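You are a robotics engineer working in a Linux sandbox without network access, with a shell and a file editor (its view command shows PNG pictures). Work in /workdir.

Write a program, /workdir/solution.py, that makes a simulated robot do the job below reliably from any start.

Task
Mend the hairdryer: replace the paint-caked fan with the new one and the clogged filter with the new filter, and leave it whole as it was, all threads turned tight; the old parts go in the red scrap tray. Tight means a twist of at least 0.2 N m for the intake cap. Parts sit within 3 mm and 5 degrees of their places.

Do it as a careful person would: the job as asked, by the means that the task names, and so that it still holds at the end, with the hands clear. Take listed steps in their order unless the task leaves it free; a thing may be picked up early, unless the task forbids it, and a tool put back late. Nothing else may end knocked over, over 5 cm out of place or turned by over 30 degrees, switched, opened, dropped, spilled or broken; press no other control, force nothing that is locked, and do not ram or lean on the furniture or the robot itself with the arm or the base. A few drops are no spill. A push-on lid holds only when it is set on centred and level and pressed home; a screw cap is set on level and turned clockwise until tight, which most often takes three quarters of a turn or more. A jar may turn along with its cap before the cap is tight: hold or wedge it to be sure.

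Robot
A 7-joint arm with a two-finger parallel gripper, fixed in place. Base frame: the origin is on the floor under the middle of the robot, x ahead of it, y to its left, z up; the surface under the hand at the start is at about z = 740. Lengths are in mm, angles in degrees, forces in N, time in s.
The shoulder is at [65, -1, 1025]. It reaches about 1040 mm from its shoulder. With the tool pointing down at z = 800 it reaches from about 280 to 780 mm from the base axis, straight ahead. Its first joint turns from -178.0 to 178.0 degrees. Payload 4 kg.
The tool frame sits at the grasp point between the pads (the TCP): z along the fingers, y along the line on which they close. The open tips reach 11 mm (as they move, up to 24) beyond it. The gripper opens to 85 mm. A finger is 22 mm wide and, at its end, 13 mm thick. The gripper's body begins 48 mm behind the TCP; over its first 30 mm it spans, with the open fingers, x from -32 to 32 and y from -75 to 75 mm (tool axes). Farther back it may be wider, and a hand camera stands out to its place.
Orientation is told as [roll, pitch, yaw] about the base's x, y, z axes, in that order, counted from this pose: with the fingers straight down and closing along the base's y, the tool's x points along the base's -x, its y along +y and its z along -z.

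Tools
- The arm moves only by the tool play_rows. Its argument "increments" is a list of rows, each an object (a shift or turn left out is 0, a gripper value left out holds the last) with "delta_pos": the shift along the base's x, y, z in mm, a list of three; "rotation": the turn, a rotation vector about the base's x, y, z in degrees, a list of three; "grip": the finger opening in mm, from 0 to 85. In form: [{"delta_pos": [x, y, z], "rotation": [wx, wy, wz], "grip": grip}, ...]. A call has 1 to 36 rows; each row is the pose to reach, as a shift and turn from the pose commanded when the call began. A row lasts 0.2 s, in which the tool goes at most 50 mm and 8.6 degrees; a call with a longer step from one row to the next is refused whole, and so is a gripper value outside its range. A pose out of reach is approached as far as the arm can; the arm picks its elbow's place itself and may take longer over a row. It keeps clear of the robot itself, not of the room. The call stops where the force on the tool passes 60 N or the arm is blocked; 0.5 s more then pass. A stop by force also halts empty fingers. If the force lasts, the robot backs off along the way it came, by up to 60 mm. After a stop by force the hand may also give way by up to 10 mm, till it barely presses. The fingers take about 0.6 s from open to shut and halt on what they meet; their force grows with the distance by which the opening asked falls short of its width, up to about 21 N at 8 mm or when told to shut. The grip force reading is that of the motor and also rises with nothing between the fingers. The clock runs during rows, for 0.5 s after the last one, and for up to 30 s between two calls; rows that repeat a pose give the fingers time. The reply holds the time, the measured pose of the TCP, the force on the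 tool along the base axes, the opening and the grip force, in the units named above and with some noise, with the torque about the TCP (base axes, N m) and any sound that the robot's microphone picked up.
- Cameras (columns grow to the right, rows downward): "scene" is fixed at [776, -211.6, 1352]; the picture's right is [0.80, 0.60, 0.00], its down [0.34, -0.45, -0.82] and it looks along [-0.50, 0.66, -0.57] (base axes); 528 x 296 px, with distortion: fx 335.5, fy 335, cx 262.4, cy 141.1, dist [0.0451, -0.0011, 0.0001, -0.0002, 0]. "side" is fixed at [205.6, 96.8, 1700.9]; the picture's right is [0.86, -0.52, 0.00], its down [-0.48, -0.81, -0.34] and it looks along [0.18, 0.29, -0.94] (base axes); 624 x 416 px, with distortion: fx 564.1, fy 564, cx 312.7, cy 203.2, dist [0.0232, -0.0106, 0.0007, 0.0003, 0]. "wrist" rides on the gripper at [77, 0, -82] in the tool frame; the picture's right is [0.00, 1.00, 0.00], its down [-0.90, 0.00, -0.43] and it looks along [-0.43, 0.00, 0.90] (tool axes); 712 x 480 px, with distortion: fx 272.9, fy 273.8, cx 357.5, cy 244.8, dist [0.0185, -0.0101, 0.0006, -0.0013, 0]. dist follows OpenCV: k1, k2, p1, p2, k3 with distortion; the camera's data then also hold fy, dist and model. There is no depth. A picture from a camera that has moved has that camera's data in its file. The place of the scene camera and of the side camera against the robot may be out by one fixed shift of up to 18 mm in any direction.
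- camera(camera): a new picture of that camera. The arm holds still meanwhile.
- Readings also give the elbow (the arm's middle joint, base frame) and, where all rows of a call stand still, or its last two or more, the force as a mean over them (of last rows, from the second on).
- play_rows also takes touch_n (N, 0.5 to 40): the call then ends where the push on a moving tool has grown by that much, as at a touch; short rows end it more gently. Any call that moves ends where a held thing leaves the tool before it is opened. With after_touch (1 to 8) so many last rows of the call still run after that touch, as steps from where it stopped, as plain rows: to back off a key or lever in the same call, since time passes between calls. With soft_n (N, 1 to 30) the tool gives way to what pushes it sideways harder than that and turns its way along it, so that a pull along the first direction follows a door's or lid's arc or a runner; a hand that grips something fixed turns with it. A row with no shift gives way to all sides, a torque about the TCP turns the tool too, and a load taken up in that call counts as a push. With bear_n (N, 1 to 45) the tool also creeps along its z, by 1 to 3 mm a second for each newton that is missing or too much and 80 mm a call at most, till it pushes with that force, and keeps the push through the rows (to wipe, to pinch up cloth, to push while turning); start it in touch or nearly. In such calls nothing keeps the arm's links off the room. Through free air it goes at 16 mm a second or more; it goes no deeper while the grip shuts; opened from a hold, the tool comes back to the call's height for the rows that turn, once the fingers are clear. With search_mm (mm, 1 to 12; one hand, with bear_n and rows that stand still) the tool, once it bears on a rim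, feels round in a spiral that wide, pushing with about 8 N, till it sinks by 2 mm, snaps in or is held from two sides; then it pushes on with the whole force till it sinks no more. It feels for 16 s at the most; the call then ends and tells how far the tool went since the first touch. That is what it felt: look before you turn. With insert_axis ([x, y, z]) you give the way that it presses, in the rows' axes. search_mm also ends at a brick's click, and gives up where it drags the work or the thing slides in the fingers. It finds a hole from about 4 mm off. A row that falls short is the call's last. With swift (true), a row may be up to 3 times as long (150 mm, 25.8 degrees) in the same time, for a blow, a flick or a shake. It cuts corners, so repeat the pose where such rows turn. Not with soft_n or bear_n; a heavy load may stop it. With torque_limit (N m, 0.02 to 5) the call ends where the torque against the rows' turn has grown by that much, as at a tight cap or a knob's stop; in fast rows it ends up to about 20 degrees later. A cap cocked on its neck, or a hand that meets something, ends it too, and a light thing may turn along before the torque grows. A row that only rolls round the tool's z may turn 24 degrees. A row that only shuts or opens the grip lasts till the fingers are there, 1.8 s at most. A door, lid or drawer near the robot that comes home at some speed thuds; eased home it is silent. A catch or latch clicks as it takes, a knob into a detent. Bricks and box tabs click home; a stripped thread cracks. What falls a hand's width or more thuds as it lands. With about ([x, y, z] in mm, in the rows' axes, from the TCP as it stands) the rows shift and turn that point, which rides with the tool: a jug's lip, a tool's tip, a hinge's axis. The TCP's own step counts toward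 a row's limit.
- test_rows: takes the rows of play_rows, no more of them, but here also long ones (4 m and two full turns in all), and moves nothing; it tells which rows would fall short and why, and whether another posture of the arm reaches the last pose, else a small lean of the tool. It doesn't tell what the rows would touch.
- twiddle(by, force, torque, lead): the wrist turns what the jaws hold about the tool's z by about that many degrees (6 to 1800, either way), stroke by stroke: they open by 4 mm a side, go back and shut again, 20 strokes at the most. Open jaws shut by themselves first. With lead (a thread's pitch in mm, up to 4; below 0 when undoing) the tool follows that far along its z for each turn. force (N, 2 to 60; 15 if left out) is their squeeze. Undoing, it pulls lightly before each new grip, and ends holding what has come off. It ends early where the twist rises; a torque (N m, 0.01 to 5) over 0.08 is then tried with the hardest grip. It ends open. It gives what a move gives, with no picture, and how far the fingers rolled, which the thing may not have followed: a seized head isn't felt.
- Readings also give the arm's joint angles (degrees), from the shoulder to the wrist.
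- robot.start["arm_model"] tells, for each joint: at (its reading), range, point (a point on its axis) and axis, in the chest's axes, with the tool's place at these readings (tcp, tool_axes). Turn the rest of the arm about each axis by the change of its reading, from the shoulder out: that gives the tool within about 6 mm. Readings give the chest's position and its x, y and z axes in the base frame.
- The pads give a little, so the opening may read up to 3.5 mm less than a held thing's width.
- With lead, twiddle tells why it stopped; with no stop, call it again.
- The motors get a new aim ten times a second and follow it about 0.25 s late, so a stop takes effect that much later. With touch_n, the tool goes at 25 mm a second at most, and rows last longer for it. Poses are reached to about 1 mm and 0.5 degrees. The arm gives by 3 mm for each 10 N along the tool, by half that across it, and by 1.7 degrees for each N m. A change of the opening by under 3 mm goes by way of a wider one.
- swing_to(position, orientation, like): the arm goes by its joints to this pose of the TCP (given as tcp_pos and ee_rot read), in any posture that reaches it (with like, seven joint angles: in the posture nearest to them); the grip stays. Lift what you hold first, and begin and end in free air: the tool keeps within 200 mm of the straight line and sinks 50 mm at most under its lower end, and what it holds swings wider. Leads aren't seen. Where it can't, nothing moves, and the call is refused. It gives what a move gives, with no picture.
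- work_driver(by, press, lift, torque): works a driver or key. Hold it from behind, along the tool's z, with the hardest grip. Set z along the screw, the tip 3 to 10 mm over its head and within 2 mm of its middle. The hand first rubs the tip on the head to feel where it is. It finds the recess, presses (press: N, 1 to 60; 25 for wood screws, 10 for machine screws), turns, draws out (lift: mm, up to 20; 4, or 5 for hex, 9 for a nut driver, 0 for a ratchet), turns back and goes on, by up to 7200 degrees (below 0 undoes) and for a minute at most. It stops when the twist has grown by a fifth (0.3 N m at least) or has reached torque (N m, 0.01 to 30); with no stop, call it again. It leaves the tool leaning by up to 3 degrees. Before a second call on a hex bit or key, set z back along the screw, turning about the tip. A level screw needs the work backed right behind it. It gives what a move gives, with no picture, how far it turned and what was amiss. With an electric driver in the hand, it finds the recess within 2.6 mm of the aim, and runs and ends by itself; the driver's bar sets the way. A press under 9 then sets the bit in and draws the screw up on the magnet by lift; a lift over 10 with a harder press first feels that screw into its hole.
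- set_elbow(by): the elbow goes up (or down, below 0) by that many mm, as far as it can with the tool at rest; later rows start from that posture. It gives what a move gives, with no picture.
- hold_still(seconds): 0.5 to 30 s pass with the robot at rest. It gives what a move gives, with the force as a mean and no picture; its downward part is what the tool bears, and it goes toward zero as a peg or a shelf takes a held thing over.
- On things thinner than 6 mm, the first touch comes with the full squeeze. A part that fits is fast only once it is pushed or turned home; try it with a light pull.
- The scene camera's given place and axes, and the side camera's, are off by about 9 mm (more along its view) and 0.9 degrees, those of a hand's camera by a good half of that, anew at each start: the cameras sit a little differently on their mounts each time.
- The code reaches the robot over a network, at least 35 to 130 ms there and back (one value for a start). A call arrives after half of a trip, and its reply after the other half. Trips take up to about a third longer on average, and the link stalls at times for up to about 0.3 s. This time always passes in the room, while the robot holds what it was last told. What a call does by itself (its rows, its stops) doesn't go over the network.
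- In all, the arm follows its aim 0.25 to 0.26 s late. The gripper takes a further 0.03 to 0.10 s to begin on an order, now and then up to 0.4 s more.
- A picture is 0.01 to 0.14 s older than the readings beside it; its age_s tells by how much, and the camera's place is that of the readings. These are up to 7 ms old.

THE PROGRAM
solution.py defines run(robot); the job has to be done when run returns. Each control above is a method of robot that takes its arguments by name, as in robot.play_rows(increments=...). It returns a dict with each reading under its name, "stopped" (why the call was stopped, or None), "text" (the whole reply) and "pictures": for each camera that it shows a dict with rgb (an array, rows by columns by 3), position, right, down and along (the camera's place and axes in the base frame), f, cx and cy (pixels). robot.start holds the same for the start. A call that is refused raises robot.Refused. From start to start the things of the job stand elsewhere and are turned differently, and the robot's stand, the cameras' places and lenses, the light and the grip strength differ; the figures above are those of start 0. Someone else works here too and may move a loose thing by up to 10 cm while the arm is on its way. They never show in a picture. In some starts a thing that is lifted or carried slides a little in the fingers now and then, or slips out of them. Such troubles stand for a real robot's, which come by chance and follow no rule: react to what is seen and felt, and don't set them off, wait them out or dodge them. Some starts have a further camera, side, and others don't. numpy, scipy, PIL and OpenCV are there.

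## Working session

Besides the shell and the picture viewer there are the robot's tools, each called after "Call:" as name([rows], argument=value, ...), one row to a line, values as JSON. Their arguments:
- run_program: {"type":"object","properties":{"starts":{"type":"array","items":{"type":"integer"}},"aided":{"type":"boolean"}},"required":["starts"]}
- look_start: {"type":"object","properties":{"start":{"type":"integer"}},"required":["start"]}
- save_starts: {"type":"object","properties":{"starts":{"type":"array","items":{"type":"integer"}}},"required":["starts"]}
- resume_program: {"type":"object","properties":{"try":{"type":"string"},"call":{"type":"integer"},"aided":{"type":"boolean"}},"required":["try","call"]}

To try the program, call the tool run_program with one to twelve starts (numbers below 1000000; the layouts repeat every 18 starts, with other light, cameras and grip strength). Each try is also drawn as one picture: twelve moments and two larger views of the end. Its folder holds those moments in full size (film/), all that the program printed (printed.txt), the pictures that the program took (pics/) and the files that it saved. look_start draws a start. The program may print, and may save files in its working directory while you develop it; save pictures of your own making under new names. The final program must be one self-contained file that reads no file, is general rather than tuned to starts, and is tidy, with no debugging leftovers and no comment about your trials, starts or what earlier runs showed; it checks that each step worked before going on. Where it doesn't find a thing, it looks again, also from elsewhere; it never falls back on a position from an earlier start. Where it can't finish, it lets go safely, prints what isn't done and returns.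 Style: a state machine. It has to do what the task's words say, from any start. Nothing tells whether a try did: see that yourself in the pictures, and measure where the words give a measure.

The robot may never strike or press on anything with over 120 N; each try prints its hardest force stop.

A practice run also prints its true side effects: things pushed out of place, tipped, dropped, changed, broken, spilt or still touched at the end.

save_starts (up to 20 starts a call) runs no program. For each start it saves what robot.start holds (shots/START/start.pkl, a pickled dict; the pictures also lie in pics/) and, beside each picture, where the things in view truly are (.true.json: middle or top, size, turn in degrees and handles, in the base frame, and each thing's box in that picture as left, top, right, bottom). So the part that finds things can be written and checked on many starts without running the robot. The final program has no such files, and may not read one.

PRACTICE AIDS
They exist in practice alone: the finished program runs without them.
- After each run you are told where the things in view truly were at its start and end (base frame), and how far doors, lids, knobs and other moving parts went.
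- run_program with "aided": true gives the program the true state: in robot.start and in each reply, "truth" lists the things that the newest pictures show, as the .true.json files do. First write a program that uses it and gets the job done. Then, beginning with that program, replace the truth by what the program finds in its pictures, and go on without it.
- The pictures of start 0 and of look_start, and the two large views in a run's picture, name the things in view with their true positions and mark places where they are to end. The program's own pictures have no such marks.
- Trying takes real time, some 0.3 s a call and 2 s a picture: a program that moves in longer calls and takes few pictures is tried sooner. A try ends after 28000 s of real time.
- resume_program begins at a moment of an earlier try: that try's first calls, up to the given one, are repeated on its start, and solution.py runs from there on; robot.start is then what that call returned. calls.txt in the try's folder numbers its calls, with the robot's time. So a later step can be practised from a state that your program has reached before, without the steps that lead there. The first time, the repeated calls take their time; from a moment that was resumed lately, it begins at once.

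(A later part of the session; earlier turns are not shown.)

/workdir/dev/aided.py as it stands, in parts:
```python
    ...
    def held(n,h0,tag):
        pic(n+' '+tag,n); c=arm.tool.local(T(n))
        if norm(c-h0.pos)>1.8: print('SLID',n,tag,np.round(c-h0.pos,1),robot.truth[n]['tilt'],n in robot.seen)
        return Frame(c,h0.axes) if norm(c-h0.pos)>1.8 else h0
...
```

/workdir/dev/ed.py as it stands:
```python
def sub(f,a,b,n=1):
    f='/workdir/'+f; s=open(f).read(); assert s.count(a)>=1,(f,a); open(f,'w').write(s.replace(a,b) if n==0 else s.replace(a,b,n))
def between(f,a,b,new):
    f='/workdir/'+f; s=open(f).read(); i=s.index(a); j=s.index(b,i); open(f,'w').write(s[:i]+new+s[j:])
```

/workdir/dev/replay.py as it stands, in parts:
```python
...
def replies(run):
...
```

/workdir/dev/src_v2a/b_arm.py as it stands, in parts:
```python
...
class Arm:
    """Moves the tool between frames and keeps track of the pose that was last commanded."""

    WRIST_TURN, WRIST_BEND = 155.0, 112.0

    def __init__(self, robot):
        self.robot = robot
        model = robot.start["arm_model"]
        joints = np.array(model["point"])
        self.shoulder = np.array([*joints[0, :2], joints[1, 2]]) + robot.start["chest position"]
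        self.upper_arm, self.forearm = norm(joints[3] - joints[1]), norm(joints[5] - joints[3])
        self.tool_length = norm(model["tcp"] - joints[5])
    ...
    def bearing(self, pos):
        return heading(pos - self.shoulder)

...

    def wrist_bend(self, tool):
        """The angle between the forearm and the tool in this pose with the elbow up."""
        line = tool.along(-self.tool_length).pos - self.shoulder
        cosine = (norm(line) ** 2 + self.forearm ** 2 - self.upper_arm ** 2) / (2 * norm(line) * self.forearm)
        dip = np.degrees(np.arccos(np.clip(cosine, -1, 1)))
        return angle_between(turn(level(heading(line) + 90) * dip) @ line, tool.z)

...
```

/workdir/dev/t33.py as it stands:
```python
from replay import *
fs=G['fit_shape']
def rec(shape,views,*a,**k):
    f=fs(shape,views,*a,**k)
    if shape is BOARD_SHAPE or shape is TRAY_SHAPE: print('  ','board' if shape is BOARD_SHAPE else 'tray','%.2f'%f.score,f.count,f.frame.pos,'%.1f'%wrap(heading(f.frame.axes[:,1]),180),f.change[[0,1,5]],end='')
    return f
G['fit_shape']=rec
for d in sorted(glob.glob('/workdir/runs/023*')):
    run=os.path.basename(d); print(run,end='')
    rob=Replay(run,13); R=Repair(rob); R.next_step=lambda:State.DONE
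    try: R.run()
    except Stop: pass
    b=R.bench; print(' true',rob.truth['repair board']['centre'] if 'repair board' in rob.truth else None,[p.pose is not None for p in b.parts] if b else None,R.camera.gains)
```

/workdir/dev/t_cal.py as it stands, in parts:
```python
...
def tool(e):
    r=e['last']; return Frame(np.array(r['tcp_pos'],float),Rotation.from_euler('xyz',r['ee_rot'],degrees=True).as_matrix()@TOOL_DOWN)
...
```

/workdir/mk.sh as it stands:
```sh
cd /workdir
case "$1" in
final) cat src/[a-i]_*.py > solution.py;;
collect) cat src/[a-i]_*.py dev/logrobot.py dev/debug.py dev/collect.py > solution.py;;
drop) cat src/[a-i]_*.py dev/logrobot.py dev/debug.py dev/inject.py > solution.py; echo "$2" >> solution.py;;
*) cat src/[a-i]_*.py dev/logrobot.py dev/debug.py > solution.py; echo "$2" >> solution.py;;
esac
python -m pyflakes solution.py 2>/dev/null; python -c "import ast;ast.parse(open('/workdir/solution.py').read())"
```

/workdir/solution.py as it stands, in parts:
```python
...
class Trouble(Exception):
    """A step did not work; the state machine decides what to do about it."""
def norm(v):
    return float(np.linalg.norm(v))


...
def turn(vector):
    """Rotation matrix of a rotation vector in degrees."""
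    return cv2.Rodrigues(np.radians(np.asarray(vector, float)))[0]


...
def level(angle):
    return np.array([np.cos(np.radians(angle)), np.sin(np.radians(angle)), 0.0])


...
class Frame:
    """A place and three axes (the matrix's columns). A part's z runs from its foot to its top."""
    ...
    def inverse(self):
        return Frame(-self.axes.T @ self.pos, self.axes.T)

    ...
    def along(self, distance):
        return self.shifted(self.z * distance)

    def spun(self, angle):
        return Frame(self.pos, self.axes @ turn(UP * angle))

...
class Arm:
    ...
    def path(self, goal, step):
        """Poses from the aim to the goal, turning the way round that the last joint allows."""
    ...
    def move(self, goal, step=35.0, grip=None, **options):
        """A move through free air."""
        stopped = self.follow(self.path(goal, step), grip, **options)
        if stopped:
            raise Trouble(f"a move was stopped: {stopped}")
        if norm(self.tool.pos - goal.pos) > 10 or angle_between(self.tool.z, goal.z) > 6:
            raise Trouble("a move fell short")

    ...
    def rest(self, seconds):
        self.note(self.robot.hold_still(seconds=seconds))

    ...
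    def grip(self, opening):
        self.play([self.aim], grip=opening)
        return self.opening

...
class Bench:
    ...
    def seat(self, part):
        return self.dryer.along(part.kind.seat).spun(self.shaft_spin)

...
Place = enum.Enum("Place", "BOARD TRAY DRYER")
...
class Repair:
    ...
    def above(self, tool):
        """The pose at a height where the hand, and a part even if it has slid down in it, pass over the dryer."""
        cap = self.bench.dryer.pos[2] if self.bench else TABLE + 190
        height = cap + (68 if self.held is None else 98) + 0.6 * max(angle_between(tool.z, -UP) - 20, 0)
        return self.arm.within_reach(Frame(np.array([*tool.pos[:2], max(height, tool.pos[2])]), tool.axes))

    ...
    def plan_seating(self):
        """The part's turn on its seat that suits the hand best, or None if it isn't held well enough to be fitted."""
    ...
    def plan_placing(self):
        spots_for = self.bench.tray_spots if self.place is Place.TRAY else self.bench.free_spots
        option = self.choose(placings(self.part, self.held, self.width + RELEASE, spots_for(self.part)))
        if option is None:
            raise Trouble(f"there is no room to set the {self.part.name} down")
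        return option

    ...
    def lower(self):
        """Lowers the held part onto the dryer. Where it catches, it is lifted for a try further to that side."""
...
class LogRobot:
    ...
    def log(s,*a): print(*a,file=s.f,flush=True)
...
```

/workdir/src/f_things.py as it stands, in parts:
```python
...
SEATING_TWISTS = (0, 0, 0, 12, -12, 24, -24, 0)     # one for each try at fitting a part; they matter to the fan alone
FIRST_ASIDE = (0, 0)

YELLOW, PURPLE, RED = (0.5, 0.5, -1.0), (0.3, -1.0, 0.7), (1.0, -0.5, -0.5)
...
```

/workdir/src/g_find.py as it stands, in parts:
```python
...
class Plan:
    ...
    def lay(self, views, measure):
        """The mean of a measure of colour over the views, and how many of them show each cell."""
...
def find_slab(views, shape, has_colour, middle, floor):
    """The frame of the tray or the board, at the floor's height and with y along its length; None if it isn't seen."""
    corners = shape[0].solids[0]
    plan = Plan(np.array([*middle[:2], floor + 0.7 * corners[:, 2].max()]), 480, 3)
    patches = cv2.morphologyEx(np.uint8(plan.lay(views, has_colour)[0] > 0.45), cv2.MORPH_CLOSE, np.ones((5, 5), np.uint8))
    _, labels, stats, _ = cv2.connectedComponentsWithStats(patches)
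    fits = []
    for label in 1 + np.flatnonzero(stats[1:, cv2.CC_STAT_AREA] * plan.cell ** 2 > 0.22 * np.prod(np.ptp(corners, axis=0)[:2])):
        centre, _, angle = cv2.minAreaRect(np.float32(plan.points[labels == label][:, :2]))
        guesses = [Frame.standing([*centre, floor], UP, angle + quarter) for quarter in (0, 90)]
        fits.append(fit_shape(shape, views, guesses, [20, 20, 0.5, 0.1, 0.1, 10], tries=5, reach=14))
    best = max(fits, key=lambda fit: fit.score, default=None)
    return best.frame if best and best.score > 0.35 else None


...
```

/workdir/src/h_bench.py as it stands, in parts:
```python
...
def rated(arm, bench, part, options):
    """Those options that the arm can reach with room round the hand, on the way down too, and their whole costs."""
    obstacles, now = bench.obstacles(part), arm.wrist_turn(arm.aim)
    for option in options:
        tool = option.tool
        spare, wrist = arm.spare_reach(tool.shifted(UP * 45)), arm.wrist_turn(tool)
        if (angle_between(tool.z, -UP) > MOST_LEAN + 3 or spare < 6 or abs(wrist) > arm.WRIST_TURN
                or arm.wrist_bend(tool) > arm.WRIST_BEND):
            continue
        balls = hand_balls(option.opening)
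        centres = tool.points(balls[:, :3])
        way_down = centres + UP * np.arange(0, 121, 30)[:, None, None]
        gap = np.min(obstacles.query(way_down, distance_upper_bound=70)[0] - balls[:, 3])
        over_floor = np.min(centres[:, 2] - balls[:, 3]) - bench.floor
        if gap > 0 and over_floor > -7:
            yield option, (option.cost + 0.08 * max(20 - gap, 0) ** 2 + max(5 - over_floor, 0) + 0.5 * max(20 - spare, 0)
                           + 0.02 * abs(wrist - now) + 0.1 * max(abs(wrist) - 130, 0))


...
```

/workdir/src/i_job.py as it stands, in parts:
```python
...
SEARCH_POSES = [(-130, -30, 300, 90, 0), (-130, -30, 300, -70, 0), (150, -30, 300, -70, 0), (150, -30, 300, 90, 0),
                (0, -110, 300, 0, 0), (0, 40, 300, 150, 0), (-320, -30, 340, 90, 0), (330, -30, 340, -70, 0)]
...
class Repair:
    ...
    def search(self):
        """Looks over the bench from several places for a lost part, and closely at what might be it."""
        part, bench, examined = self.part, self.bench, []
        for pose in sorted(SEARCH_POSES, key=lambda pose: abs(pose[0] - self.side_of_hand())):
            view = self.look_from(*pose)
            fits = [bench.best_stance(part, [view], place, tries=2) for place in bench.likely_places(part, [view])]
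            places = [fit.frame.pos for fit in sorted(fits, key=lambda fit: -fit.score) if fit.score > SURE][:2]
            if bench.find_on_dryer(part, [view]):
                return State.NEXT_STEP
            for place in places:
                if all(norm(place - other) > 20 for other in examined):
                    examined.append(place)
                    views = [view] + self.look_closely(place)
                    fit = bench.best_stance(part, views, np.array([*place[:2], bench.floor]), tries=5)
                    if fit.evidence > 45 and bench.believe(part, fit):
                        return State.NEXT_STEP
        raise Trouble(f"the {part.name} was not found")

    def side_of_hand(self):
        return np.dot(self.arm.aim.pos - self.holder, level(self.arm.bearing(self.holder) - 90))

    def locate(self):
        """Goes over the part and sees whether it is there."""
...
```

```bash
cd /workdir/dev; python - <<'E'
from ed import *
sub('src/g_find.py','''    patches = cv2.morphologyEx(np.uint8(plan.lay(views, has_colour)[0] > 0.45), cv2.MORPH_CLOSE, np.ones((5, 5), np.uint8))
''','''    patches = cv2.medianBlur(np.uint8(plan.lay(views, has_colour)[0] > 0.45), 7)
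''')
sub('src/f_things.py','FIRST_ASIDE = (0, 0)\n','')
sub('src/i_job.py','FIRST_ASIDE','(0, 0)')
sub('src/i_job.py','''    def side_of_hand(self):
        return np.dot(self.arm.aim.pos - self.holder, level(self.arm.bearing(self.holder) - 90))

''','')
sub('src/i_job.py','''        for pose in sorted(SEARCH_POSES, key=lambda pose: abs(pose[0] - self.side_of_hand())):
''','''        right = np.dot(self.arm.aim.pos - self.holder, level(self.arm.bearing(self.holder) - 90))
        for pose in sorted(SEARCH_POSES, key=lambda pose: abs(pose[0] - right)):
''')
sub('src/b_arm.py','WRIST_TURN, WRIST_BEND = 155.0, 112.0','WRIST_TURN, WRIST_BEND, ELBOW_BEND = 155.0, 112.0, 141.0')
sub('src/b_arm.py','''    def wrist_bend(self, tool):
''','''    def too_near(self, tool):
        """Tells whether the elbow would have to fold further than it can."""
        return norm(tool.along(-self.tool_length).pos - self.shoulder) < norm(self.upper_arm * X + self.forearm * level(self.ELBOW_BEND))

    def wrist_bend(self, tool):
''')
sub('src/h_bench.py','''                or arm.wrist_bend(tool) > arm.WRIST_BEND):''','''                or arm.wrist_bend(tool) > arm.WRIST_BEND or arm.too_near(tool)):''')
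E
OMP_NUM_THREADS=1 python t33.py | cut -c1-170; cd ..; sh mk.sh final; wc -l solution.py
```

```text
023_start103   tray 0.64 411 [675.89 260.1  746.28] 45.1 [-1.56  1.47  0.14]   board 0.89 2109 [542.02 394.27 745.4 ] -45.0 [ 0.87 -1.88  0.01] true [543.0, 395.0, 743.0]
023_start105   tray 0.58 440 [607.15 259.11 745.07] 46.0 [-3.06  0.19  1.05]   board 0.84 2143 [471.4  394.69 745.38] -45.0 [ 0.75 -1.06  0.02] true [472.0, 395.0, 743.0]
023_start136   tray 0.58 415 [606.14 189.16 743.56] 45.7 [-0.07  0.53  0.71]   board 0.80 2054 [471.49 324.19 743.04] -45.0 [ 0.8  -0.29  0.02] true [472.0, 324.0, 743.0]
023_start137   tray 0.56 422 [607.13 331.81 746.26] 45.2 [-1.85  0.21  0.2 ]   board 0.78 2173 [473.2  465.98 745.07] -45.1 [ 1.02 -1.08 -0.08] true [472.0, 465.0, 743.0]
023_start138   tray 0.68 520 [605.57 330.28 745.66] 45.0 [-2.8   1.39 -0.02]   board 0.90 2451 [471.71 464.43 744.97] -45.0 [ 0.93  0.04 -0.03] true [472.0, 465.0, 743.0]
023_start139   tray 0.63 413 [679.04 259.64 746.45] 45.1 [-2.39  0.91  0.13]   board 0.83 2199 [544.83 393.99 744.98] -45.0 [ 1.32 -1.29  0.05] true [543.0, 395.0, 743.0]
023_start140   tray 0.66 505 [606.33 189.37 744.33] 45.2 [-2.31  0.52  0.16]   board 0.83 2197 [471.22 324.57 745.17] -45.0 [ 1.66 -1.03 -0.02] true [472.0, 324.0, 743.0]
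023_start141   tray 0.63 422 [606.32 258.64 745.94] 45.4 [-1.77  1.39  0.41]   board 0.84 2198 [471.66 393.13 745.11] -44.9 [ 0.62 -0.25  0.07] true [472.0, 395.0, 743.0]
023_start142   tray 0.59 440 [608.63 401.02 745.99] 45.5 [-2.32  0.58  0.5 ]   board 0.88 2167 [473.9  536.32 745.16] -45.1 [ 1.94  0.89 -0.07] true [472.0, 536.0, 743.0]
023_start143   tray 0.64 509 [501.68 364.31 745.12] 45.6 [-3.43  0.45  0.6 ]   board 0.84 2184 [366.31 499.62 744.65] -45.0 [ 0.57 -0.82  0.03] true [366.0, 501.0, 743.0]
023_start144   tray 0.61 444 [536.85 189.29 744.18] 45.9 [-4.07  1.07  0.88]   board 0.82 2153 [400.88 325.12 745.01] -45.0 [ 0.95 -0.68  0.02] true [402.0, 324.0, 743.0]
023_start145   tray 0.61 458 [643.19 363.77 744.89] 45.6 [-4.73  1.22  0.58]   board 0.85 2317 [507.92 499.17 745.18] -45.0 [ 0.99 -0.01  0.03] true [508.0, 501.0, 743.0]
1585 solution.py
```

Call:
run_program(starts=[138,140,200,203,233,274,261,227,231,240])

```text
start 138: the program ran to its end; ended at 378 s after 191 calls; force stops 0; side effects: none; picture: runs/028_start138/film.png
truly, at the start (base frame, mm): new fan middle [342.0, 651.0, 759.0], turned 142.0 degrees; new filter middle [395.0, 585.0, 764.0], turned -113.0 degrees; intake cap middle [450.0, 488.0, 901.0], turned -45.0 degrees; clogged filter middle [450.0, 488.0, 903.0], turned -45.0 degrees; red scrap tray top [607.0, 331.0, 750.0], turned -45.0 degrees
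truly, at the end (base frame, mm): new fan middle [450.0, 487.0, 904.0], turned 75.0 degrees; new filter middle [450.0, 488.0, 903.0], turned -118.0 degrees; intake cap middle [450.0, 487.0, 901.0], turned -78.0 degrees; paint-caked fan middle [635.0, 358.0, 763.0], turned -40.0 degrees; clogged filter middle [586.0, 309.0, 768.0], turned 160.0 degrees; red scrap tray top [607.0, 331.0, 750.0], turned -45.0 degrees; scrap tray middle [607.0, 331.0, 757.0], turned -45.0 degrees; travel hairdryer middle [486.0, 452.0, 833.0], turned -44.0 degrees; iron holder middle [469.0, 469.0, 803.0], turned -45.0 degrees; repair board middle [472.0, 465.0, 743.0], turned -45.0 degrees; hairdryer leaflet middle [745.0, 636.0, 873.0], turned -49.0 degrees
Trouble in CARRY: a move was stopped: stopped in row 8: the held thing left the tool; the commanded pose is now the measured one
The dryer has its new fan and filter, its cap is tight, and the old parts lie in the tray.

start 140: the program ran to its end; ended at 361 s after 186 calls; force stops 0; side effects: none; picture: runs/028_start140/film.png
truly, at the start (base frame, mm): new fan middle [543.0, 378.0, 759.0], turned -55.0 degrees; new filter middle [492.0, 441.0, 764.0], turned 129.0 degrees; intake cap middle [450.0, 346.0, 901.0], turned -45.0 degrees; clogged filter middle [450.0, 346.0, 903.0], turned -45.0 degrees; red scrap tray top [607.0, 189.0, 750.0], turned -45.0 degrees
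truly, at the end (base frame, mm): new fan middle [450.0, 346.0, 904.0], turned -45.0 degrees; new filter middle [450.0, 346.0, 903.0], turned 129.0 degrees; intake cap middle [450.0, 346.0, 901.0], turned -100.0 degrees; paint-caked fan middle [627.0, 211.0, 763.0], turned -100.0 degrees; clogged filter middle [585.0, 169.0, 768.0], turned -57.0 degrees; red scrap tray top [607.0, 190.0, 750.0], turned -45.0 degrees; scrap tray middle [607.0, 190.0, 757.0], turned -45.0 degrees; travel hairdryer middle [486.0, 311.0, 833.0], turned -44.0 degrees; iron holder middle [469.0, 327.0, 803.0], turned -45.0 degrees; repair board middle [472.0, 324.0, 743.0], turned -45.0 degrees; hairdryer leaflet middle [654.0, 569.0, 873.0], turned -45.0 degrees
The dryer has its new fan and filter, its cap is tight, and the old parts lie in the tray.

start 200: the program ran to its end; ended at 365 s after 176 calls; force stops 0; side effects: none; picture: runs/028_start200/film.png
truly, at the start (base frame, mm): new fan middle [187.0, 465.0, 759.0], turned 53.0 degrees; new filter middle [260.0, 595.0, 764.0], turned -61.0 degrees; intake cap middle [309.0, 488.0, 901.0], turned -45.0 degrees; clogged filter middle [309.0, 488.0, 903.0], turned -45.0 degrees; red scrap tray top [465.0, 331.0, 750.0], turned -45.0 degrees
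truly, at the end (base frame, mm): new fan middle [309.0, 487.0, 904.0], turned 75.0 degrees; new filter middle [309.0, 487.0, 903.0], turned -75.0 degrees; intake cap middle [309.0, 487.0, 901.0], turned 64.0 degrees; paint-caked fan middle [452.0, 301.0, 763.0], turned -79.0 degrees; clogged filter middle [486.0, 351.0, 768.0], turned -80.0 degrees; red scrap tray top [465.0, 331.0, 750.0], turned -45.0 degrees; scrap tray middle [465.0, 331.0, 757.0], turned -45.0 degrees; travel hairdryer middle [345.0, 452.0, 833.0], turned -45.0 degrees; iron holder middle [328.0, 469.0, 803.0], turned -45.0 degrees; repair board middle [331.0, 465.0, 743.0], turned -45.0 degrees; hairdryer leaflet middle [510.0, 684.0, 873.0], turned -51.0 degrees
The dryer has its new fan and filter, its cap is tight, and the old parts lie in the tray.

start 203: the program ran to its end; ended at 351 s after 169 calls; force stops 0; side effects: none; picture: runs/028_start203/film.png
truly, at the start (base frame, mm): new fan middle [155.0, 471.0, 757.0], turned -82.0 degrees; new filter middle [349.0, 477.0, 764.0], turned -87.0 degrees; intake cap middle [379.0, 346.0, 901.0], turned -45.0 degrees; clogged filter middle [379.0, 346.0, 903.0], turned -45.0 degrees; red scrap tray top [536.0, 190.0, 750.0], turned -45.0 degrees; travel hairdryer middle [415.0, 310.0, 833.0], turned -45.0 degrees; iron holder middle [398.0, 327.0, 803.0], turned -45.0 degrees; repair board middle [402.0, 324.0, 743.0], turned -45.0 degrees; scrap tray middle [536.0, 190.0, 757.0], turned -45.0 degrees; hairdryer leaflet middle [640.0, 498.0, 873.0], turned -56.0 degrees
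truly, at the end (base frame, mm): new fan middle [380.0, 346.0, 904.0], turned -104.0 degrees; new filter middle [380.0, 345.0, 903.0], turned -101.0 degrees; intake cap middle [380.0, 346.0, 901.0], turned 46.0 degrees; paint-caked fan middle [556.0, 211.0, 763.0], turned -100.0 degrees; clogged filter middle [514.0, 168.0, 768.0], turned -58.0 degrees; red scrap tray top [536.0, 189.0, 750.0], turned -45.0 degrees; scrap tray middle [536.0, 189.0, 757.0], turned -45.0 degrees; travel hairdryer middle [416.0, 310.0, 833.0], turned -44.0 degrees; iron holder middle [398.0, 327.0, 803.0], turned -45.0 degrees; repair board middle [402.0, 324.0, 743.0], turned -45.0 degrees; hairdryer leaflet middle [640.0, 498.0, 873.0], turned -56.0 degrees
The dryer has its new fan and filter, its cap is tight, and the old parts lie in the tray.

start 233: the program ran to its end; ended at 370 s after 194 calls; force stops 0; side effects: none; picture: runs/028_start233/film.png
truly, at the start (base frame, mm): new fan middle [294.0, 741.0, 759.0], turned -169.0 degrees; new filter middle [284.0, 621.0, 764.0], turned -108.0 degrees; intake cap middle [344.0, 523.0, 901.0], turned -45.0 degrees; clogged filter middle [344.0, 523.0, 903.0], turned -45.0 degrees; red scrap tray top [501.0, 366.0, 750.0], turned -45.0 degrees; travel hairdryer middle [380.0, 487.0, 833.0], turned -45.0 degrees
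truly, at the end (base frame, mm): new fan middle [344.0, 522.0, 904.0], turned -164.0 degrees; new filter middle [344.0, 522.0, 903.0], turned -109.0 degrees; intake cap middle [344.0, 522.0, 901.0], turned 79.0 degrees; paint-caked fan middle [521.0, 387.0, 763.0], turned 40.0 degrees; clogged filter middle [478.0, 346.0, 768.0], turned -83.0 degrees; red scrap tray top [501.0, 366.0, 750.0], turned -45.0 degrees; scrap tray middle [501.0, 366.0, 757.0], turned -45.0 degrees; travel hairdryer middle [380.0, 487.0, 833.0], turned -44.0 degrees; iron holder middle [363.0, 504.0, 803.0], turned -45.0 degrees; repair board middle [366.0, 501.0, 743.0], turned -45.0 degrees
The dryer has its new fan and filter, its cap is tight, and the old parts lie in the tray.

start 274: the program ran to its end; ended at 336 s after 154 calls; force stops 0; side effects: none; picture: runs/028_start274/film.png
truly, at the start (base frame, mm): new fan middle [223.0, 354.0, 759.0], turned 101.0 degrees; new filter middle [204.0, 587.0, 764.0], turned 114.0 degrees; intake cap middle [309.0, 417.0, 901.0], turned -45.0 degrees; clogged filter middle [309.0, 417.0, 903.0], turned -45.0 degrees; red scrap tray top [465.0, 260.0, 750.0], turned -45.0 degrees; travel hairdryer middle [345.0, 381.0, 833.0], turned -45.0 degrees; iron holder middle [327.0, 398.0, 803.0], turned -45.0 degrees; repair board middle [331.0, 395.0, 743.0], turned -45.0 degrees
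truly, at the end (base frame, mm): new fan middle [309.0, 417.0, 904.0], turned 136.0 degrees; new filter middle [309.0, 416.0, 903.0], turned 100.0 degrees; intake cap middle [309.0, 416.0, 901.0], turned 59.0 degrees; paint-caked fan middle [450.0, 232.0, 763.0], turned -80.0 degrees; clogged filter middle [486.0, 281.0, 768.0], turned -81.0 degrees; red scrap tray top [465.0, 260.0, 750.0], turned -45.0 degrees; scrap tray middle [465.0, 260.0, 757.0], turned -45.0 degrees; travel hairdryer middle [345.0, 381.0, 833.0], turned -44.0 degrees; iron holder middle [328.0, 398.0, 803.0], turned -45.0 degrees; repair board middle [331.0, 394.0, 743.0], turned -45.0 degrees; hairdryer leaflet middle [526.0, 632.0, 873.0], turned -39.0 degrees
The dryer has its new fan and filter, its cap is tight, and the old parts lie in the tray.

start 261: the program ran to its end; ended at 338 s after 162 calls; force stops 0; side effects: none; picture: runs/028_start261/film.png
truly, at the start (base frame, mm): new fan middle [381.0, 561.0, 759.0], turned 156.0 degrees; new filter middle [296.0, 484.0, 764.0], turned -1.0 degrees; intake cap middle [415.0, 452.0, 901.0], turned -45.0 degrees; clogged filter middle [415.0, 452.0, 903.0], turned -45.0 degrees; red scrap tray top [571.0, 296.0, 750.0], turned -45.0 degrees; scrap tray middle [571.0, 296.0, 757.0], turned -45.0 degrees
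truly, at the end (base frame, mm): new fan middle [415.0, 452.0, 904.0], turned 136.0 degrees; new filter middle [415.0, 452.0, 903.0], turned -16.0 degrees; intake cap middle [415.0, 452.0, 901.0], turned 84.0 degrees; paint-caked fan middle [543.0, 266.0, 763.0], turned -20.0 degrees; clogged filter middle [592.0, 315.0, 768.0], turned 41.0 degrees; red scrap tray top [571.0, 296.0, 750.0], turned -45.0 degrees; scrap tray middle [571.0, 296.0, 757.0], turned -45.0 degrees; travel hairdryer middle [451.0, 416.0, 833.0], turned -44.0 degrees; iron holder middle [433.0, 433.0, 803.0], turned -45.0 degrees; repair board middle [437.0, 430.0, 743.0], turned -45.0 degrees; hairdryer leaflet middle [622.0, 671.0, 873.0], turned -36.0 degrees
The dryer has its new fan and filter, its cap is tight, and the old parts lie in the tray.

start 227: the program ran to its end; ended at 339 s after 169 calls; force stops 0; side effects: none; picture: runs/028_start227/film.png
truly, at the start (base frame, mm): new fan middle [211.0, 600.0, 757.0], turned -66.0 degrees; new filter middle [290.0, 622.0, 764.0], turned 83.0 degrees; intake cap middle [450.0, 488.0, 901.0], turned -45.0 degrees; clogged filter middle [450.0, 488.0, 903.0], turned -45.0 degrees; red scrap tray top [607.0, 331.0, 750.0], turned -45.0 degrees
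truly, at the end (base frame, mm): new fan middle [451.0, 488.0, 904.0], turned -105.0 degrees; new filter middle [451.0, 488.0, 903.0], turned 70.0 degrees; intake cap middle [451.0, 488.0, 901.0], turned -102.0 degrees; paint-caked fan middle [581.0, 303.0, 763.0], turned -80.0 degrees; clogged filter middle [629.0, 351.0, 768.0], turned -119.0 degrees; red scrap tray top [607.0, 331.0, 750.0], turned -45.0 degrees; scrap tray middle [607.0, 331.0, 757.0], turned -45.0 degrees; travel hairdryer middle [486.0, 451.0, 833.0], turned -46.0 degrees; iron holder middle [469.0, 469.0, 803.0], turned -45.0 degrees; repair board middle [472.0, 465.0, 743.0], turned -45.0 degrees; hairdryer leaflet middle [713.0, 620.0, 873.0], turned -45.0 degrees
The dryer has its new fan and filter, its cap is tight, and the old parts lie in the tray.

start 231: the program ran to its end; ended at 332 s after 157 calls; force stops 0; side effects: none; picture: runs/028_start231/film.png
truly, at the start (base frame, mm): new fan middle [316.0, 392.0, 759.0], turned 139.0 degrees; new filter middle [277.0, 454.0, 764.0], turned -165.0 degrees; intake cap middle [450.0, 417.0, 901.0], turned -45.0 degrees; clogged filter middle [450.0, 417.0, 903.0], turned -45.0 degrees; red scrap tray top [607.0, 260.0, 750.0], turned -45.0 degrees
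truly, at the end (base frame, mm): new fan middle [450.0, 416.0, 903.0], turned 136.0 degrees; new filter middle [450.0, 416.0, 903.0], turned -148.0 degrees; intake cap middle [449.0, 417.0, 901.0], turned 60.0 degrees; paint-caked fan middle [628.0, 280.0, 763.0], turned -79.0 degrees; clogged filter middle [586.0, 239.0, 768.0], turned -56.0 degrees; red scrap tray top [607.0, 260.0, 750.0], turned -45.0 degrees; scrap tray middle [607.0, 260.0, 757.0], turned -45.0 degrees; travel hairdryer middle [486.0, 381.0, 833.0], turned -44.0 degrees; iron holder middle [469.0, 398.0, 803.0], turned -45.0 degrees; repair board middle [472.0, 395.0, 743.0], turned -45.0 degrees; hairdryer leaflet middle [670.0, 620.0, 873.0], turned -41.0 degrees
The dryer has its new fan and filter, its cap is tight, and the old parts lie in the tray.

start 240: the program ran to its end; ended at 351 s after 167 calls; force stops 0; side effects: none; picture: runs/028_start240/film.png
truly, at the start (base frame, mm): new fan middle [219.0, 359.0, 759.0], turned -127.0 degrees; new filter middle [218.0, 444.0, 764.0], turned 136.0 degrees; intake cap middle [344.0, 382.0, 901.0], turned -45.0 degrees; clogged filter middle [344.0, 382.0, 903.0], turned -45.0 degrees; red scrap tray top [501.0, 225.0, 750.0], turned -45.0 degrees; travel hairdryer middle [380.0, 346.0, 833.0], turned -45.0 degrees; scrap tray middle [501.0, 225.0, 757.0], turned -45.0 degrees
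truly, at the end (base frame, mm): new fan middle [345.0, 381.0, 904.0], turned -105.0 degrees; new filter middle [345.0, 381.0, 903.0], turned 106.0 degrees; intake cap middle [344.0, 381.0, 901.0], turned 60.0 degrees; paint-caked fan middle [522.0, 246.0, 763.0], turned -80.0 degrees; clogged filter middle [479.0, 204.0, 768.0], turned -59.0 degrees; red scrap tray top [501.0, 225.0, 750.0], turned -45.0 degrees; scrap tray middle [501.0, 225.0, 757.0], turned -45.0 degrees; travel hairdryer middle [380.0, 346.0, 833.0], turned -44.0 degrees; iron holder middle [363.0, 363.0, 803.0], turned -45.0 degrees; repair board middle [366.0, 359.0, 743.0], turned -45.0 degrees
The dryer has its new fan and filter, its cap is tight, and the old parts lie in the tray.
```

```bash
cd /workdir; cp solution.py dev/final_v2b.py; rm -rf dev/src_v2a; cp -r src dev/src_v2b; cat > dev/inject.py <<'E'


# ---- development fault injection: lets parts fall once each, somewhere on the way after the lift
_dropped=set()
def INJECT(R,state,log):
    if state not in('CARRY','SET_DOWN'): return
    key=(R.part.name,state if R.part is R.bench.cap else '')
    if key in _dropped or R.part.name not in DROP_PARTS or (R.part is R.bench.cap and state=='SET_DOWN' and R.place is Place.DRYER): return
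    _dropped.add(key); arm=R.arm; b=R.bench
    rng=np.random.default_rng(int(abs(b.dryer.pos[0])*1000)+len(_dropped))
    if rng.random()>DROP_CHANCE: return
    goal=R.above(b.seat(R.part).spun(R.plan_seating() or 0)@R.held.inverse() if state=='CARRY' else R.plan_placing().tool)
    top=R.above(arm.aim); t=rng.uniform(*DROP_WHEN)
    if t<1: arm.move(arm.path(top,5)[int(t*len(arm.path(top,5)))],step=25)
    else:
        arm.move(top,step=25); p=arm.path(goal,5); arm.move(p[int((t-1)*len(p))])
    p=arm.aim; arm.move(Frame(p.pos,turn(level(rng.uniform(0,360))*rng.uniform(0,DROP_LEAN))@p.axes))
    arm.grip(min(85,R.width+15)); arm.rest(.5); arm.grip(0)
    log('## dropped',R.part.name,'t %.2f'%t,arm.tool.pos)
    raise Trouble('injected drop of the '+R.part.name)
E
sh mk.sh drop 'DROP_PARTS=("intake cap","new filter","new fan","clogged filter","paint-caked fan"); DROP_CHANCE=0.6; DROP_WHEN=(0.5,1.8); DROP_LEAN=8'
cat > dev/drops.py <<'E'
"""what became of each dropped part"""
from replay import replies
import glob,sys,os,re
for d in sorted(sum([glob.glob(f'/workdir/runs/{p}*') for p in sys.argv[1:]],[])):
    L=open(d+'/log.txt').read().split('\n'); rep=[x[2] for x in replies(os.path.basename(d)) if isinstance(x[2],dict)]; n=0
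    for i,l in enumerate(L):
        m=re.match(r'(\d+) ',l)
        if m: n=int(m.group(1))
        if l.startswith('## dropped') or (l.startswith('!!') and 'left the' in l):
            part=[x for x in L[:i] if x.startswith('==')][-1]; part=' '.join(part.split()[2:4])
            t=next((t for r in rep[n+1:] for t in r.get('truth') or [] if t['name']==part),None)
            seq=[]
            for x in L[i+2:]:
                if x.startswith('## dropped'): break
                if x.startswith('==') and part in x: seq.append(x.split()[1][:4].lower())
                if x.startswith('!!'): seq.append('!'+x[13:45].replace('the '+part,'it').replace(' ','_'))
            s=' '.join(seq).replace('reco next ','').replace('loca gras lift','LGL').replace('set_ veri next','SV').replace('carr alig lowe','CAL')
            print(os.path.basename(d)[4:],n,part,l[-30:].split(' t ')[-1][:4],t and (t['centre'],t['tilt']),s[:260])
E
```

```text
(no output)
```

Call:
run_program(starts=[300,301,302,303,304,305,306,307], aided=true)

```text
start 300: the program ran to its end; ended at 543 s after 190 calls; force stops 0; side effects: td cap on the floor; picture: runs/029_start300/film.png
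truly, at the start (base frame, mm): new fan middle [342.0, 651.0, 759.0], turned 142.0 degrees; new filter middle [395.0, 585.0, 764.0], turned -113.0 degrees; intake cap middle [450.0, 488.0, 901.0], turned -45.0 degrees; clogged filter middle [450.0, 488.0, 903.0], turned -45.0 degrees; red scrap tray top [607.0, 331.0, 750.0], turned -45.0 degrees
truly, at the end (base frame, mm): new fan middle [342.0, 651.0, 759.0], turned 142.0 degrees; new filter middle [395.0, 585.0, 764.0], turned -113.0 degrees; intake cap middle [49.0, 429.0, 29.0], turned 157.0 degrees; clogged filter middle [451.0, 487.0, 903.0], turned -44.0 degrees; red scrap tray top [607.0, 331.0, 750.0], turned -45.0 degrees
Trouble in SET_DOWN: injected drop of the intake cap
Trouble in SEARCH: a move fell short
Trouble in SEARCH: a move fell short
Trouble in SEARCH: the intake cap was not found
Trouble in SEARCH: a move fell short
Trouble in SEARCH: a move fell short
Trouble in SEARCH: a move fell short
Trouble in SEARCH: a move fell short
Not done: the intake cap is not fitted; the new filter is not fitted; the clogged filter is not in the tray; the new fan is not fitted; the paint-caked fan is not in the tray
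calls 190 pics 50 t 542.6 cpu 170

start 301: the program ran to its end; ended at 1262 s after 453 calls; force stops 0; side effects: td old fan on the floor; td old fan was dropped, not set down; picture: runs/029_start301/film.png
truly, at the start (base frame, mm): new fan middle [309.0, 554.0, 757.0], turned -33.0 degrees; new filter middle [446.0, 520.0, 764.0], turned 41.0 degrees; intake cap middle [521.0, 417.0, 901.0], turned -45.0 degrees; clogged filter middle [521.0, 417.0, 903.0], turned -45.0 degrees; red scrap tray top [677.0, 260.0, 750.0], turned -45.0 degrees
truly, at the end (base frame, mm): new fan middle [521.0, 417.0, 904.0], turned -45.0 degrees; new filter middle [576.0, 598.0, 764.0], turned 52.0 degrees; intake cap middle [361.0, 464.0, 770.0], turned 160.0 degrees; clogged filter middle [657.0, 240.0, 768.0], turned -61.0 degrees; red scrap tray top [677.0, 260.0, 750.0], turned -45.0 degrees; travel hairdryer middle [557.0, 381.0, 833.0], turned -45.0 degrees; iron holder middle [540.0, 398.0, 803.0], turned -45.0 degrees; repair board middle [543.0, 395.0, 743.0], turned -45.0 degrees; scrap tray middle [677.0, 260.0, 757.0], turned -45.0 degrees; hairdryer leaflet middle [692.0, 663.0, 873.0], turned -39.0 degrees
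Trouble in SET_DOWN: injected drop of the clogged filter
Trouble in SET_DOWN: injected drop of the paint-caked fan
Trouble in SEARCH: the paint-caked fan was not found
Trouble in SEARCH: the paint-caked fan was not found
Trouble in SEARCH: the paint-caked fan was not found
Trouble in SEARCH: the paint-caked fan was not found
Trouble in SEARCH: the paint-caked fan was not found
Trouble in SEARCH: the paint-caked fan was not found
Trouble in SEARCH: the paint-caked fan was not found
Trouble in CARRY: injected drop of the new filter
Trouble in LOCATE: the hand finds no way to the new filter
Trouble in LOCATE: the hand finds no way to the new filter
Trouble in LOCATE: the hand finds no way to the new filter
Trouble in LOCATE: the hand finds no way to the new filter
Trouble in LOCATE: the hand finds no way to the new filter
Trouble in LOCATE: the hand finds no way to the new filter
Trouble in LOCATE: the hand finds no way to the new filter
Not done: the intake cap is not fitted; the new filter is not fitted; the paint-caked fan is not in the tray
calls 453 pics 129 t 1261.7 cpu 470

start 302: the program ran to its end; ended at 793 s after 250 calls; force stops 0; side effects: td cap on the floor; picture: runs/029_start302/film.png
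truly, at the start (base frame, mm): new fan middle [543.0, 378.0, 759.0], turned -55.0 degrees; new filter middle [492.0, 441.0, 764.0], turned 129.0 degrees; intake cap middle [450.0, 346.0, 901.0], turned -45.0 degrees; clogged filter middle [450.0, 346.0, 903.0], turned -45.0 degrees; red scrap tray top [607.0, 189.0, 750.0], turned -45.0 degrees; travel hairdryer middle [486.0, 310.0, 833.0], turned -45.0 degrees
truly, at the end (base frame, mm): new fan middle [543.0, 378.0, 759.0], turned -55.0 degrees; new filter middle [492.0, 441.0, 764.0], turned 129.0 degrees; intake cap middle [98.0, 377.0, 24.0], turned -95.0 degrees; clogged filter middle [451.0, 346.0, 903.0], turned -43.0 degrees; red scrap tray top [607.0, 189.0, 750.0], turned -45.0 degrees; travel hairdryer middle [486.0, 310.0, 833.0], turned -45.0 degrees; iron holder middle [469.0, 327.0, 803.0], turned -45.0 degrees; repair board middle [472.0, 324.0, 743.0], turned -45.0 degrees; scrap tray middle [607.0, 189.0, 757.0], turned -45.0 degrees; hairdryer leaflet middle [654.0, 569.0, 873.0], turned -45.0 degrees
Trouble in SET_DOWN: injected drop of the intake cap
Trouble in SEARCH: a move fell short
Trouble in SEARCH: a move fell short
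Trouble in LOCATE: the intake cap is not where it was
Trouble in SEARCH: a move fell short
Trouble in SEARCH: the intake cap was not found
Trouble in SEARCH: a move fell short
Trouble in LOCATE: the intake cap is not where it was
Not done: the intake cap is not fitted; the new filter is not fitted; the clogged filter is not in the tray; the new fan is not fitted; the paint-caked fan is not in the tray
calls 250 pics 71 t 792.5 cpu 295

start 303: the program ran to its end; ended at 1005 s after 384 calls; force stops 0; side effects: td old fan on the floor; td old fan was dropped, not set down; picture: runs/029_start303/film.png
truly, at the start (base frame, mm): new fan middle [316.0, 392.0, 759.0], turned 139.0 degrees; new filter middle [277.0, 454.0, 764.0], turned -165.0 degrees; intake cap middle [450.0, 417.0, 901.0], turned -45.0 degrees; clogged filter middle [450.0, 417.0, 903.0], turned -45.0 degrees; red scrap tray top [607.0, 260.0, 750.0], turned -45.0 degrees; travel hairdryer middle [486.0, 381.0, 833.0], turned -45.0 degrees
truly, at the end (base frame, mm): new fan middle [450.0, 416.0, 904.0], turned 136.0 degrees; new filter middle [450.0, 416.0, 903.0], turned 166.0 degrees; intake cap middle [450.0, 416.0, 901.0], turned 46.0 degrees; clogged filter middle [585.0, 238.0, 768.0], turned -119.0 degrees; red scrap tray top [607.0, 260.0, 750.0], turned -45.0 degrees; scrap tray middle [607.0, 260.0, 757.0], turned -45.0 degrees; travel hairdryer middle [487.0, 381.0, 833.0], turned -44.0 degrees; iron holder middle [469.0, 398.0, 803.0], turned -45.0 degrees; repair board middle [472.0, 394.0, 743.0], turned -45.0 degrees; hairdryer leaflet middle [670.0, 620.0, 873.0], turned -41.0 degrees
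Trouble in SET_DOWN: injected drop of the clogged filter
Trouble in SET_DOWN: injected drop of the paint-caked fan
Trouble in SEARCH: the paint-caked fan was not found
Trouble in SEARCH: the paint-caked fan was not found
Trouble in SEARCH: the paint-caked fan was not found
Trouble in SEARCH: a move fell short
Trouble in SEARCH: the paint-caked fan was not found
Trouble in SEARCH: the paint-caked fan was not found
Trouble in SEARCH: a move fell short
Trouble in CARRY: injected drop of the intake cap
Not done: the paint-caked fan is not in the tray
calls 384 pics 104 t 1004.6 cpu 359

start 304: the program ran to its end; ended at 1273 s after 558 calls; force stops 0; side effects: td old filter was dropped, not set down; picture: runs/029_start304/film.png
truly, at the start (base frame, mm): new fan middle [233.0, 662.0, 759.0], turned -165.0 degrees; new filter middle [325.0, 684.0, 764.0], turned -138.0 degrees; intake cap middle [450.0, 559.0, 901.0], turned -45.0 degrees; clogged filter middle [450.0, 558.0, 903.0], turned -45.0 degrees; red scrap tray top [607.0, 402.0, 750.0], turned -45.0 degrees
truly, at the end (base frame, mm): new fan middle [451.0, 558.0, 904.0], turned 134.0 degrees; new filter middle [332.0, 549.0, 764.0], turned 58.0 degrees; intake cap middle [424.0, 675.0, 775.0], turned 48.0 degrees; paint-caked fan middle [572.0, 367.0, 763.0], turned -140.0 degrees; clogged filter middle [613.0, 403.0, 768.0], turned 83.0 degrees; red scrap tray top [607.0, 401.0, 750.0], turned -45.0 degrees; travel hairdryer middle [486.0, 523.0, 833.0], turned -44.0 degrees; iron holder middle [469.0, 539.0, 803.0], turned -45.0 degrees; repair board middle [472.0, 536.0, 743.0], turned -45.0 degrees; hairdryer leaflet middle [609.0, 751.0, 873.0], turned -48.0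 degrees
Trouble in SET_DOWN: injected drop of the intake cap
Trouble in SET_DOWN: injected drop of the clogged filter
Trouble in CARRY: injected drop of the new fan
Trouble in CARRY: injected drop of the new filter
Trouble in ALIGN: the dryer is not seen in its holder
Trouble in LOCATE: the new filter is not where it was
Trouble in SEARCH: the new filter was not found
Trouble in SEARCH: the new filter was not found
Trouble in LOCATE: the new filter is not where it was
Trouble in SEARCH: the new filter was not found
Trouble in SEARCH: the new filter was not found
Not done: the intake cap is not fitted; the new filter is not fitted; the new fan is not fitted
calls 558 pics 148 t 1273.0 cpu 308

start 305: the program ran to its end; ended at 1024 s after 539 calls; force stops 0; side effects: td old filter was dropped, not set down; picture: runs/029_start305/film.png
truly, at the start (base frame, mm): new fan middle [294.0, 741.0, 759.0], turned -169.0 degrees; new filter middle [284.0, 621.0, 764.0], turned -108.0 degrees; intake cap middle [344.0, 523.0, 901.0], turned -45.0 degrees; clogged filter middle [344.0, 523.0, 903.0], turned -45.0 degrees; red scrap tray top [501.0, 366.0, 750.0], turned -45.0 degrees
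truly, at the end (base frame, mm): new fan middle [342.0, 525.0, 904.0], turned 136.0 degrees; new filter middle [342.0, 525.0, 903.0], turned 128.0 degrees; intake cap middle [342.0, 525.0, 901.0], turned 70.0 degrees; paint-caked fan middle [480.0, 346.0, 763.0], turned 0.0 degrees; clogged filter middle [527.0, 392.0, 768.0], turned -130.0 degrees; red scrap tray top [502.0, 366.0, 750.0], turned -46.0 degrees; scrap tray middle [502.0, 366.0, 757.0], turned -46.0 degrees; travel hairdryer middle [377.0, 489.0, 833.0], turned -44.0 degrees; iron holder middle [360.0, 506.0, 803.0], turned -45.0 degrees; repair board middle [366.0, 501.0, 743.0], turned -45.0 degrees
Trouble in SET_DOWN: injected drop of the clogged filter
Trouble in LOCATE: the clogged filter is not where it was
Trouble in SEARCH: a move fell short
Trouble in SET_DOWN: injected drop of the paint-caked fan
Trouble in CARRY: injected drop of the new fan
Trouble in CARRY: injected drop of the new filter
The dryer has its new fan and filter, its cap is tight, and the old parts lie in the tray.
calls 539 pics 131 t 1024.4 cpu 142

start 306: the program ran to its end; ended at 756 s after 348 calls; force stops 0; side effects: td old filter on the floor; td old filter was dropped, not set down; picture: runs/029_start306/film.png
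truly, at the start (base frame, mm): new fan middle [325.0, 561.0, 759.0], turned -1.0 degrees; new filter middle [195.0, 518.0, 762.0], turned -135.0 degrees; intake cap middle [379.0, 346.0, 901.0], turned -45.0 degrees; clogged filter middle [379.0, 346.0, 903.0], turned -45.0 degrees; red scrap tray top [536.0, 189.0, 750.0], turned -45.0 degrees; travel hairdryer middle [415.0, 310.0, 833.0], turned -45.0 degrees; iron holder middle [398.0, 327.0, 803.0], turned -45.0 degrees; repair board middle [402.0, 324.0, 743.0], turned -45.0 degrees
truly, at the end (base frame, mm): new fan middle [325.0, 561.0, 759.0], turned -1.0 degrees; new filter middle [189.0, 557.0, 758.0], turned -121.0 degrees; intake cap middle [227.0, 494.0, 775.0], turned 111.0 degrees; paint-caked fan middle [380.0, 346.0, 904.0], turned -45.0 degrees; clogged filter middle [393.0, -117.0, 24.0], turned -114.0 degrees; red scrap tray top [536.0, 189.0, 750.0], turned -45.0 degrees; travel hairdryer middle [416.0, 311.0, 833.0], turned -44.0 degrees; iron holder middle [398.0, 327.0, 803.0], turned -45.0 degrees; repair board middle [402.0, 324.0, 743.0], turned -45.0 degrees; scrap tray middle [536.0, 189.0, 757.0], turned -45.0 degrees; hairdryer leaflet middle [566.0, 572.0, 873.0], turned -38.0 degrees
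Trouble in SET_DOWN: injected drop of the intake cap
Trouble in SET_DOWN: injected drop of the clogged filter
Trouble in SEARCH: a move fell short
Trouble in SEARCH: a move fell short
Trouble in SEARCH: a move fell short
Trouble in SEARCH: a move fell short
Trouble in SEARCH: a move fell short
Trouble in SEARCH: a move fell short
Trouble in SEARCH: a move fell short
Trouble in LOCATE: a move fell short
Trouble in LOCATE: a move fell short
Trouble in LOCATE: a move fell short
Trouble in LOCATE: a move fell short
Trouble in LOCATE: a move fell short
Trouble in LOCATE: a move fell short
Trouble in LOCATE: a move fell short
Trouble in LOCATE: a move fell short
Not done: the intake cap is not fitted; the new filter is not fitted; the clogged filter is not in the tray; the new fan is not fitted; the paint-caked fan is not in the tray
calls 348 pics 82 t 755.8 cpu 112

start 307: the program ran to its end; ended at 498 s after 249 calls; force stops 0; side effects: td old fan was dropped, not set down; picture: runs/029_start307/film.png
truly, at the start (base frame, mm): new fan middle [291.0, 556.0, 759.0], turned -154.0 degrees; new filter middle [443.0, 726.0, 764.0], turned -57.0 degrees; intake cap middle [485.0, 523.0, 901.0], turned -45.0 degrees; clogged filter middle [485.0, 523.0, 903.0], turned -45.0 degrees; red scrap tray top [642.0, 366.0, 750.0], turned -45.0 degrees; travel hairdryer middle [521.0, 487.0, 833.0], turned -45.0 degrees; iron holder middle [504.0, 504.0, 803.0], turned -45.0 degrees; repair board middle [508.0, 501.0, 743.0], turned -45.0 degrees; scrap tray middle [642.0, 366.0, 757.0], turned -45.0 degrees
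truly, at the end (base frame, mm): new fan middle [486.0, 523.0, 904.0], turned 134.0 degrees; new filter middle [486.0, 523.0, 903.0], turned -86.0 degrees; intake cap middle [486.0, 523.0, 901.0], turned -74.0 degrees; paint-caked fan middle [578.0, 552.0, 759.0], turned -115.0 degrees; clogged filter middle [620.0, 346.0, 768.0], turned -74.0 degrees; red scrap tray top [642.0, 366.0, 750.0], turned -45.0 degrees; scrap tray middle [642.0, 366.0, 757.0], turned -45.0 degrees; travel hairdryer middle [522.0, 487.0, 833.0], turned -44.0 degrees; iron holder middle [504.0, 504.0, 803.0], turned -45.0 degrees; repair board middle [508.0, 501.0, 743.0], turned -45.0 degrees
Trouble in SET_DOWN: injected drop of the clogged filter
Trouble in SET_DOWN: injected drop of the paint-caked fan
Trouble in LOCATE: the hand finds no way to the paint-caked fan
Trouble in LOCATE: the hand finds no way to the paint-caked fan
Trouble in LOCATE: the hand finds no way to the paint-caked fan
Trouble in LOCATE: the hand finds no way to the paint-caked fan
Trouble in LOCATE: the hand finds no way to the paint-caked fan
Trouble in LOCATE: the hand finds no way to the paint-caked fan
Trouble in LOCATE: the hand finds no way to the paint-caked fan
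Trouble in CARRY: injected drop of the new fan
Not done: the paint-caked fan is not in the tray
calls 249 pics 54 t 497.7 cpu 81
```

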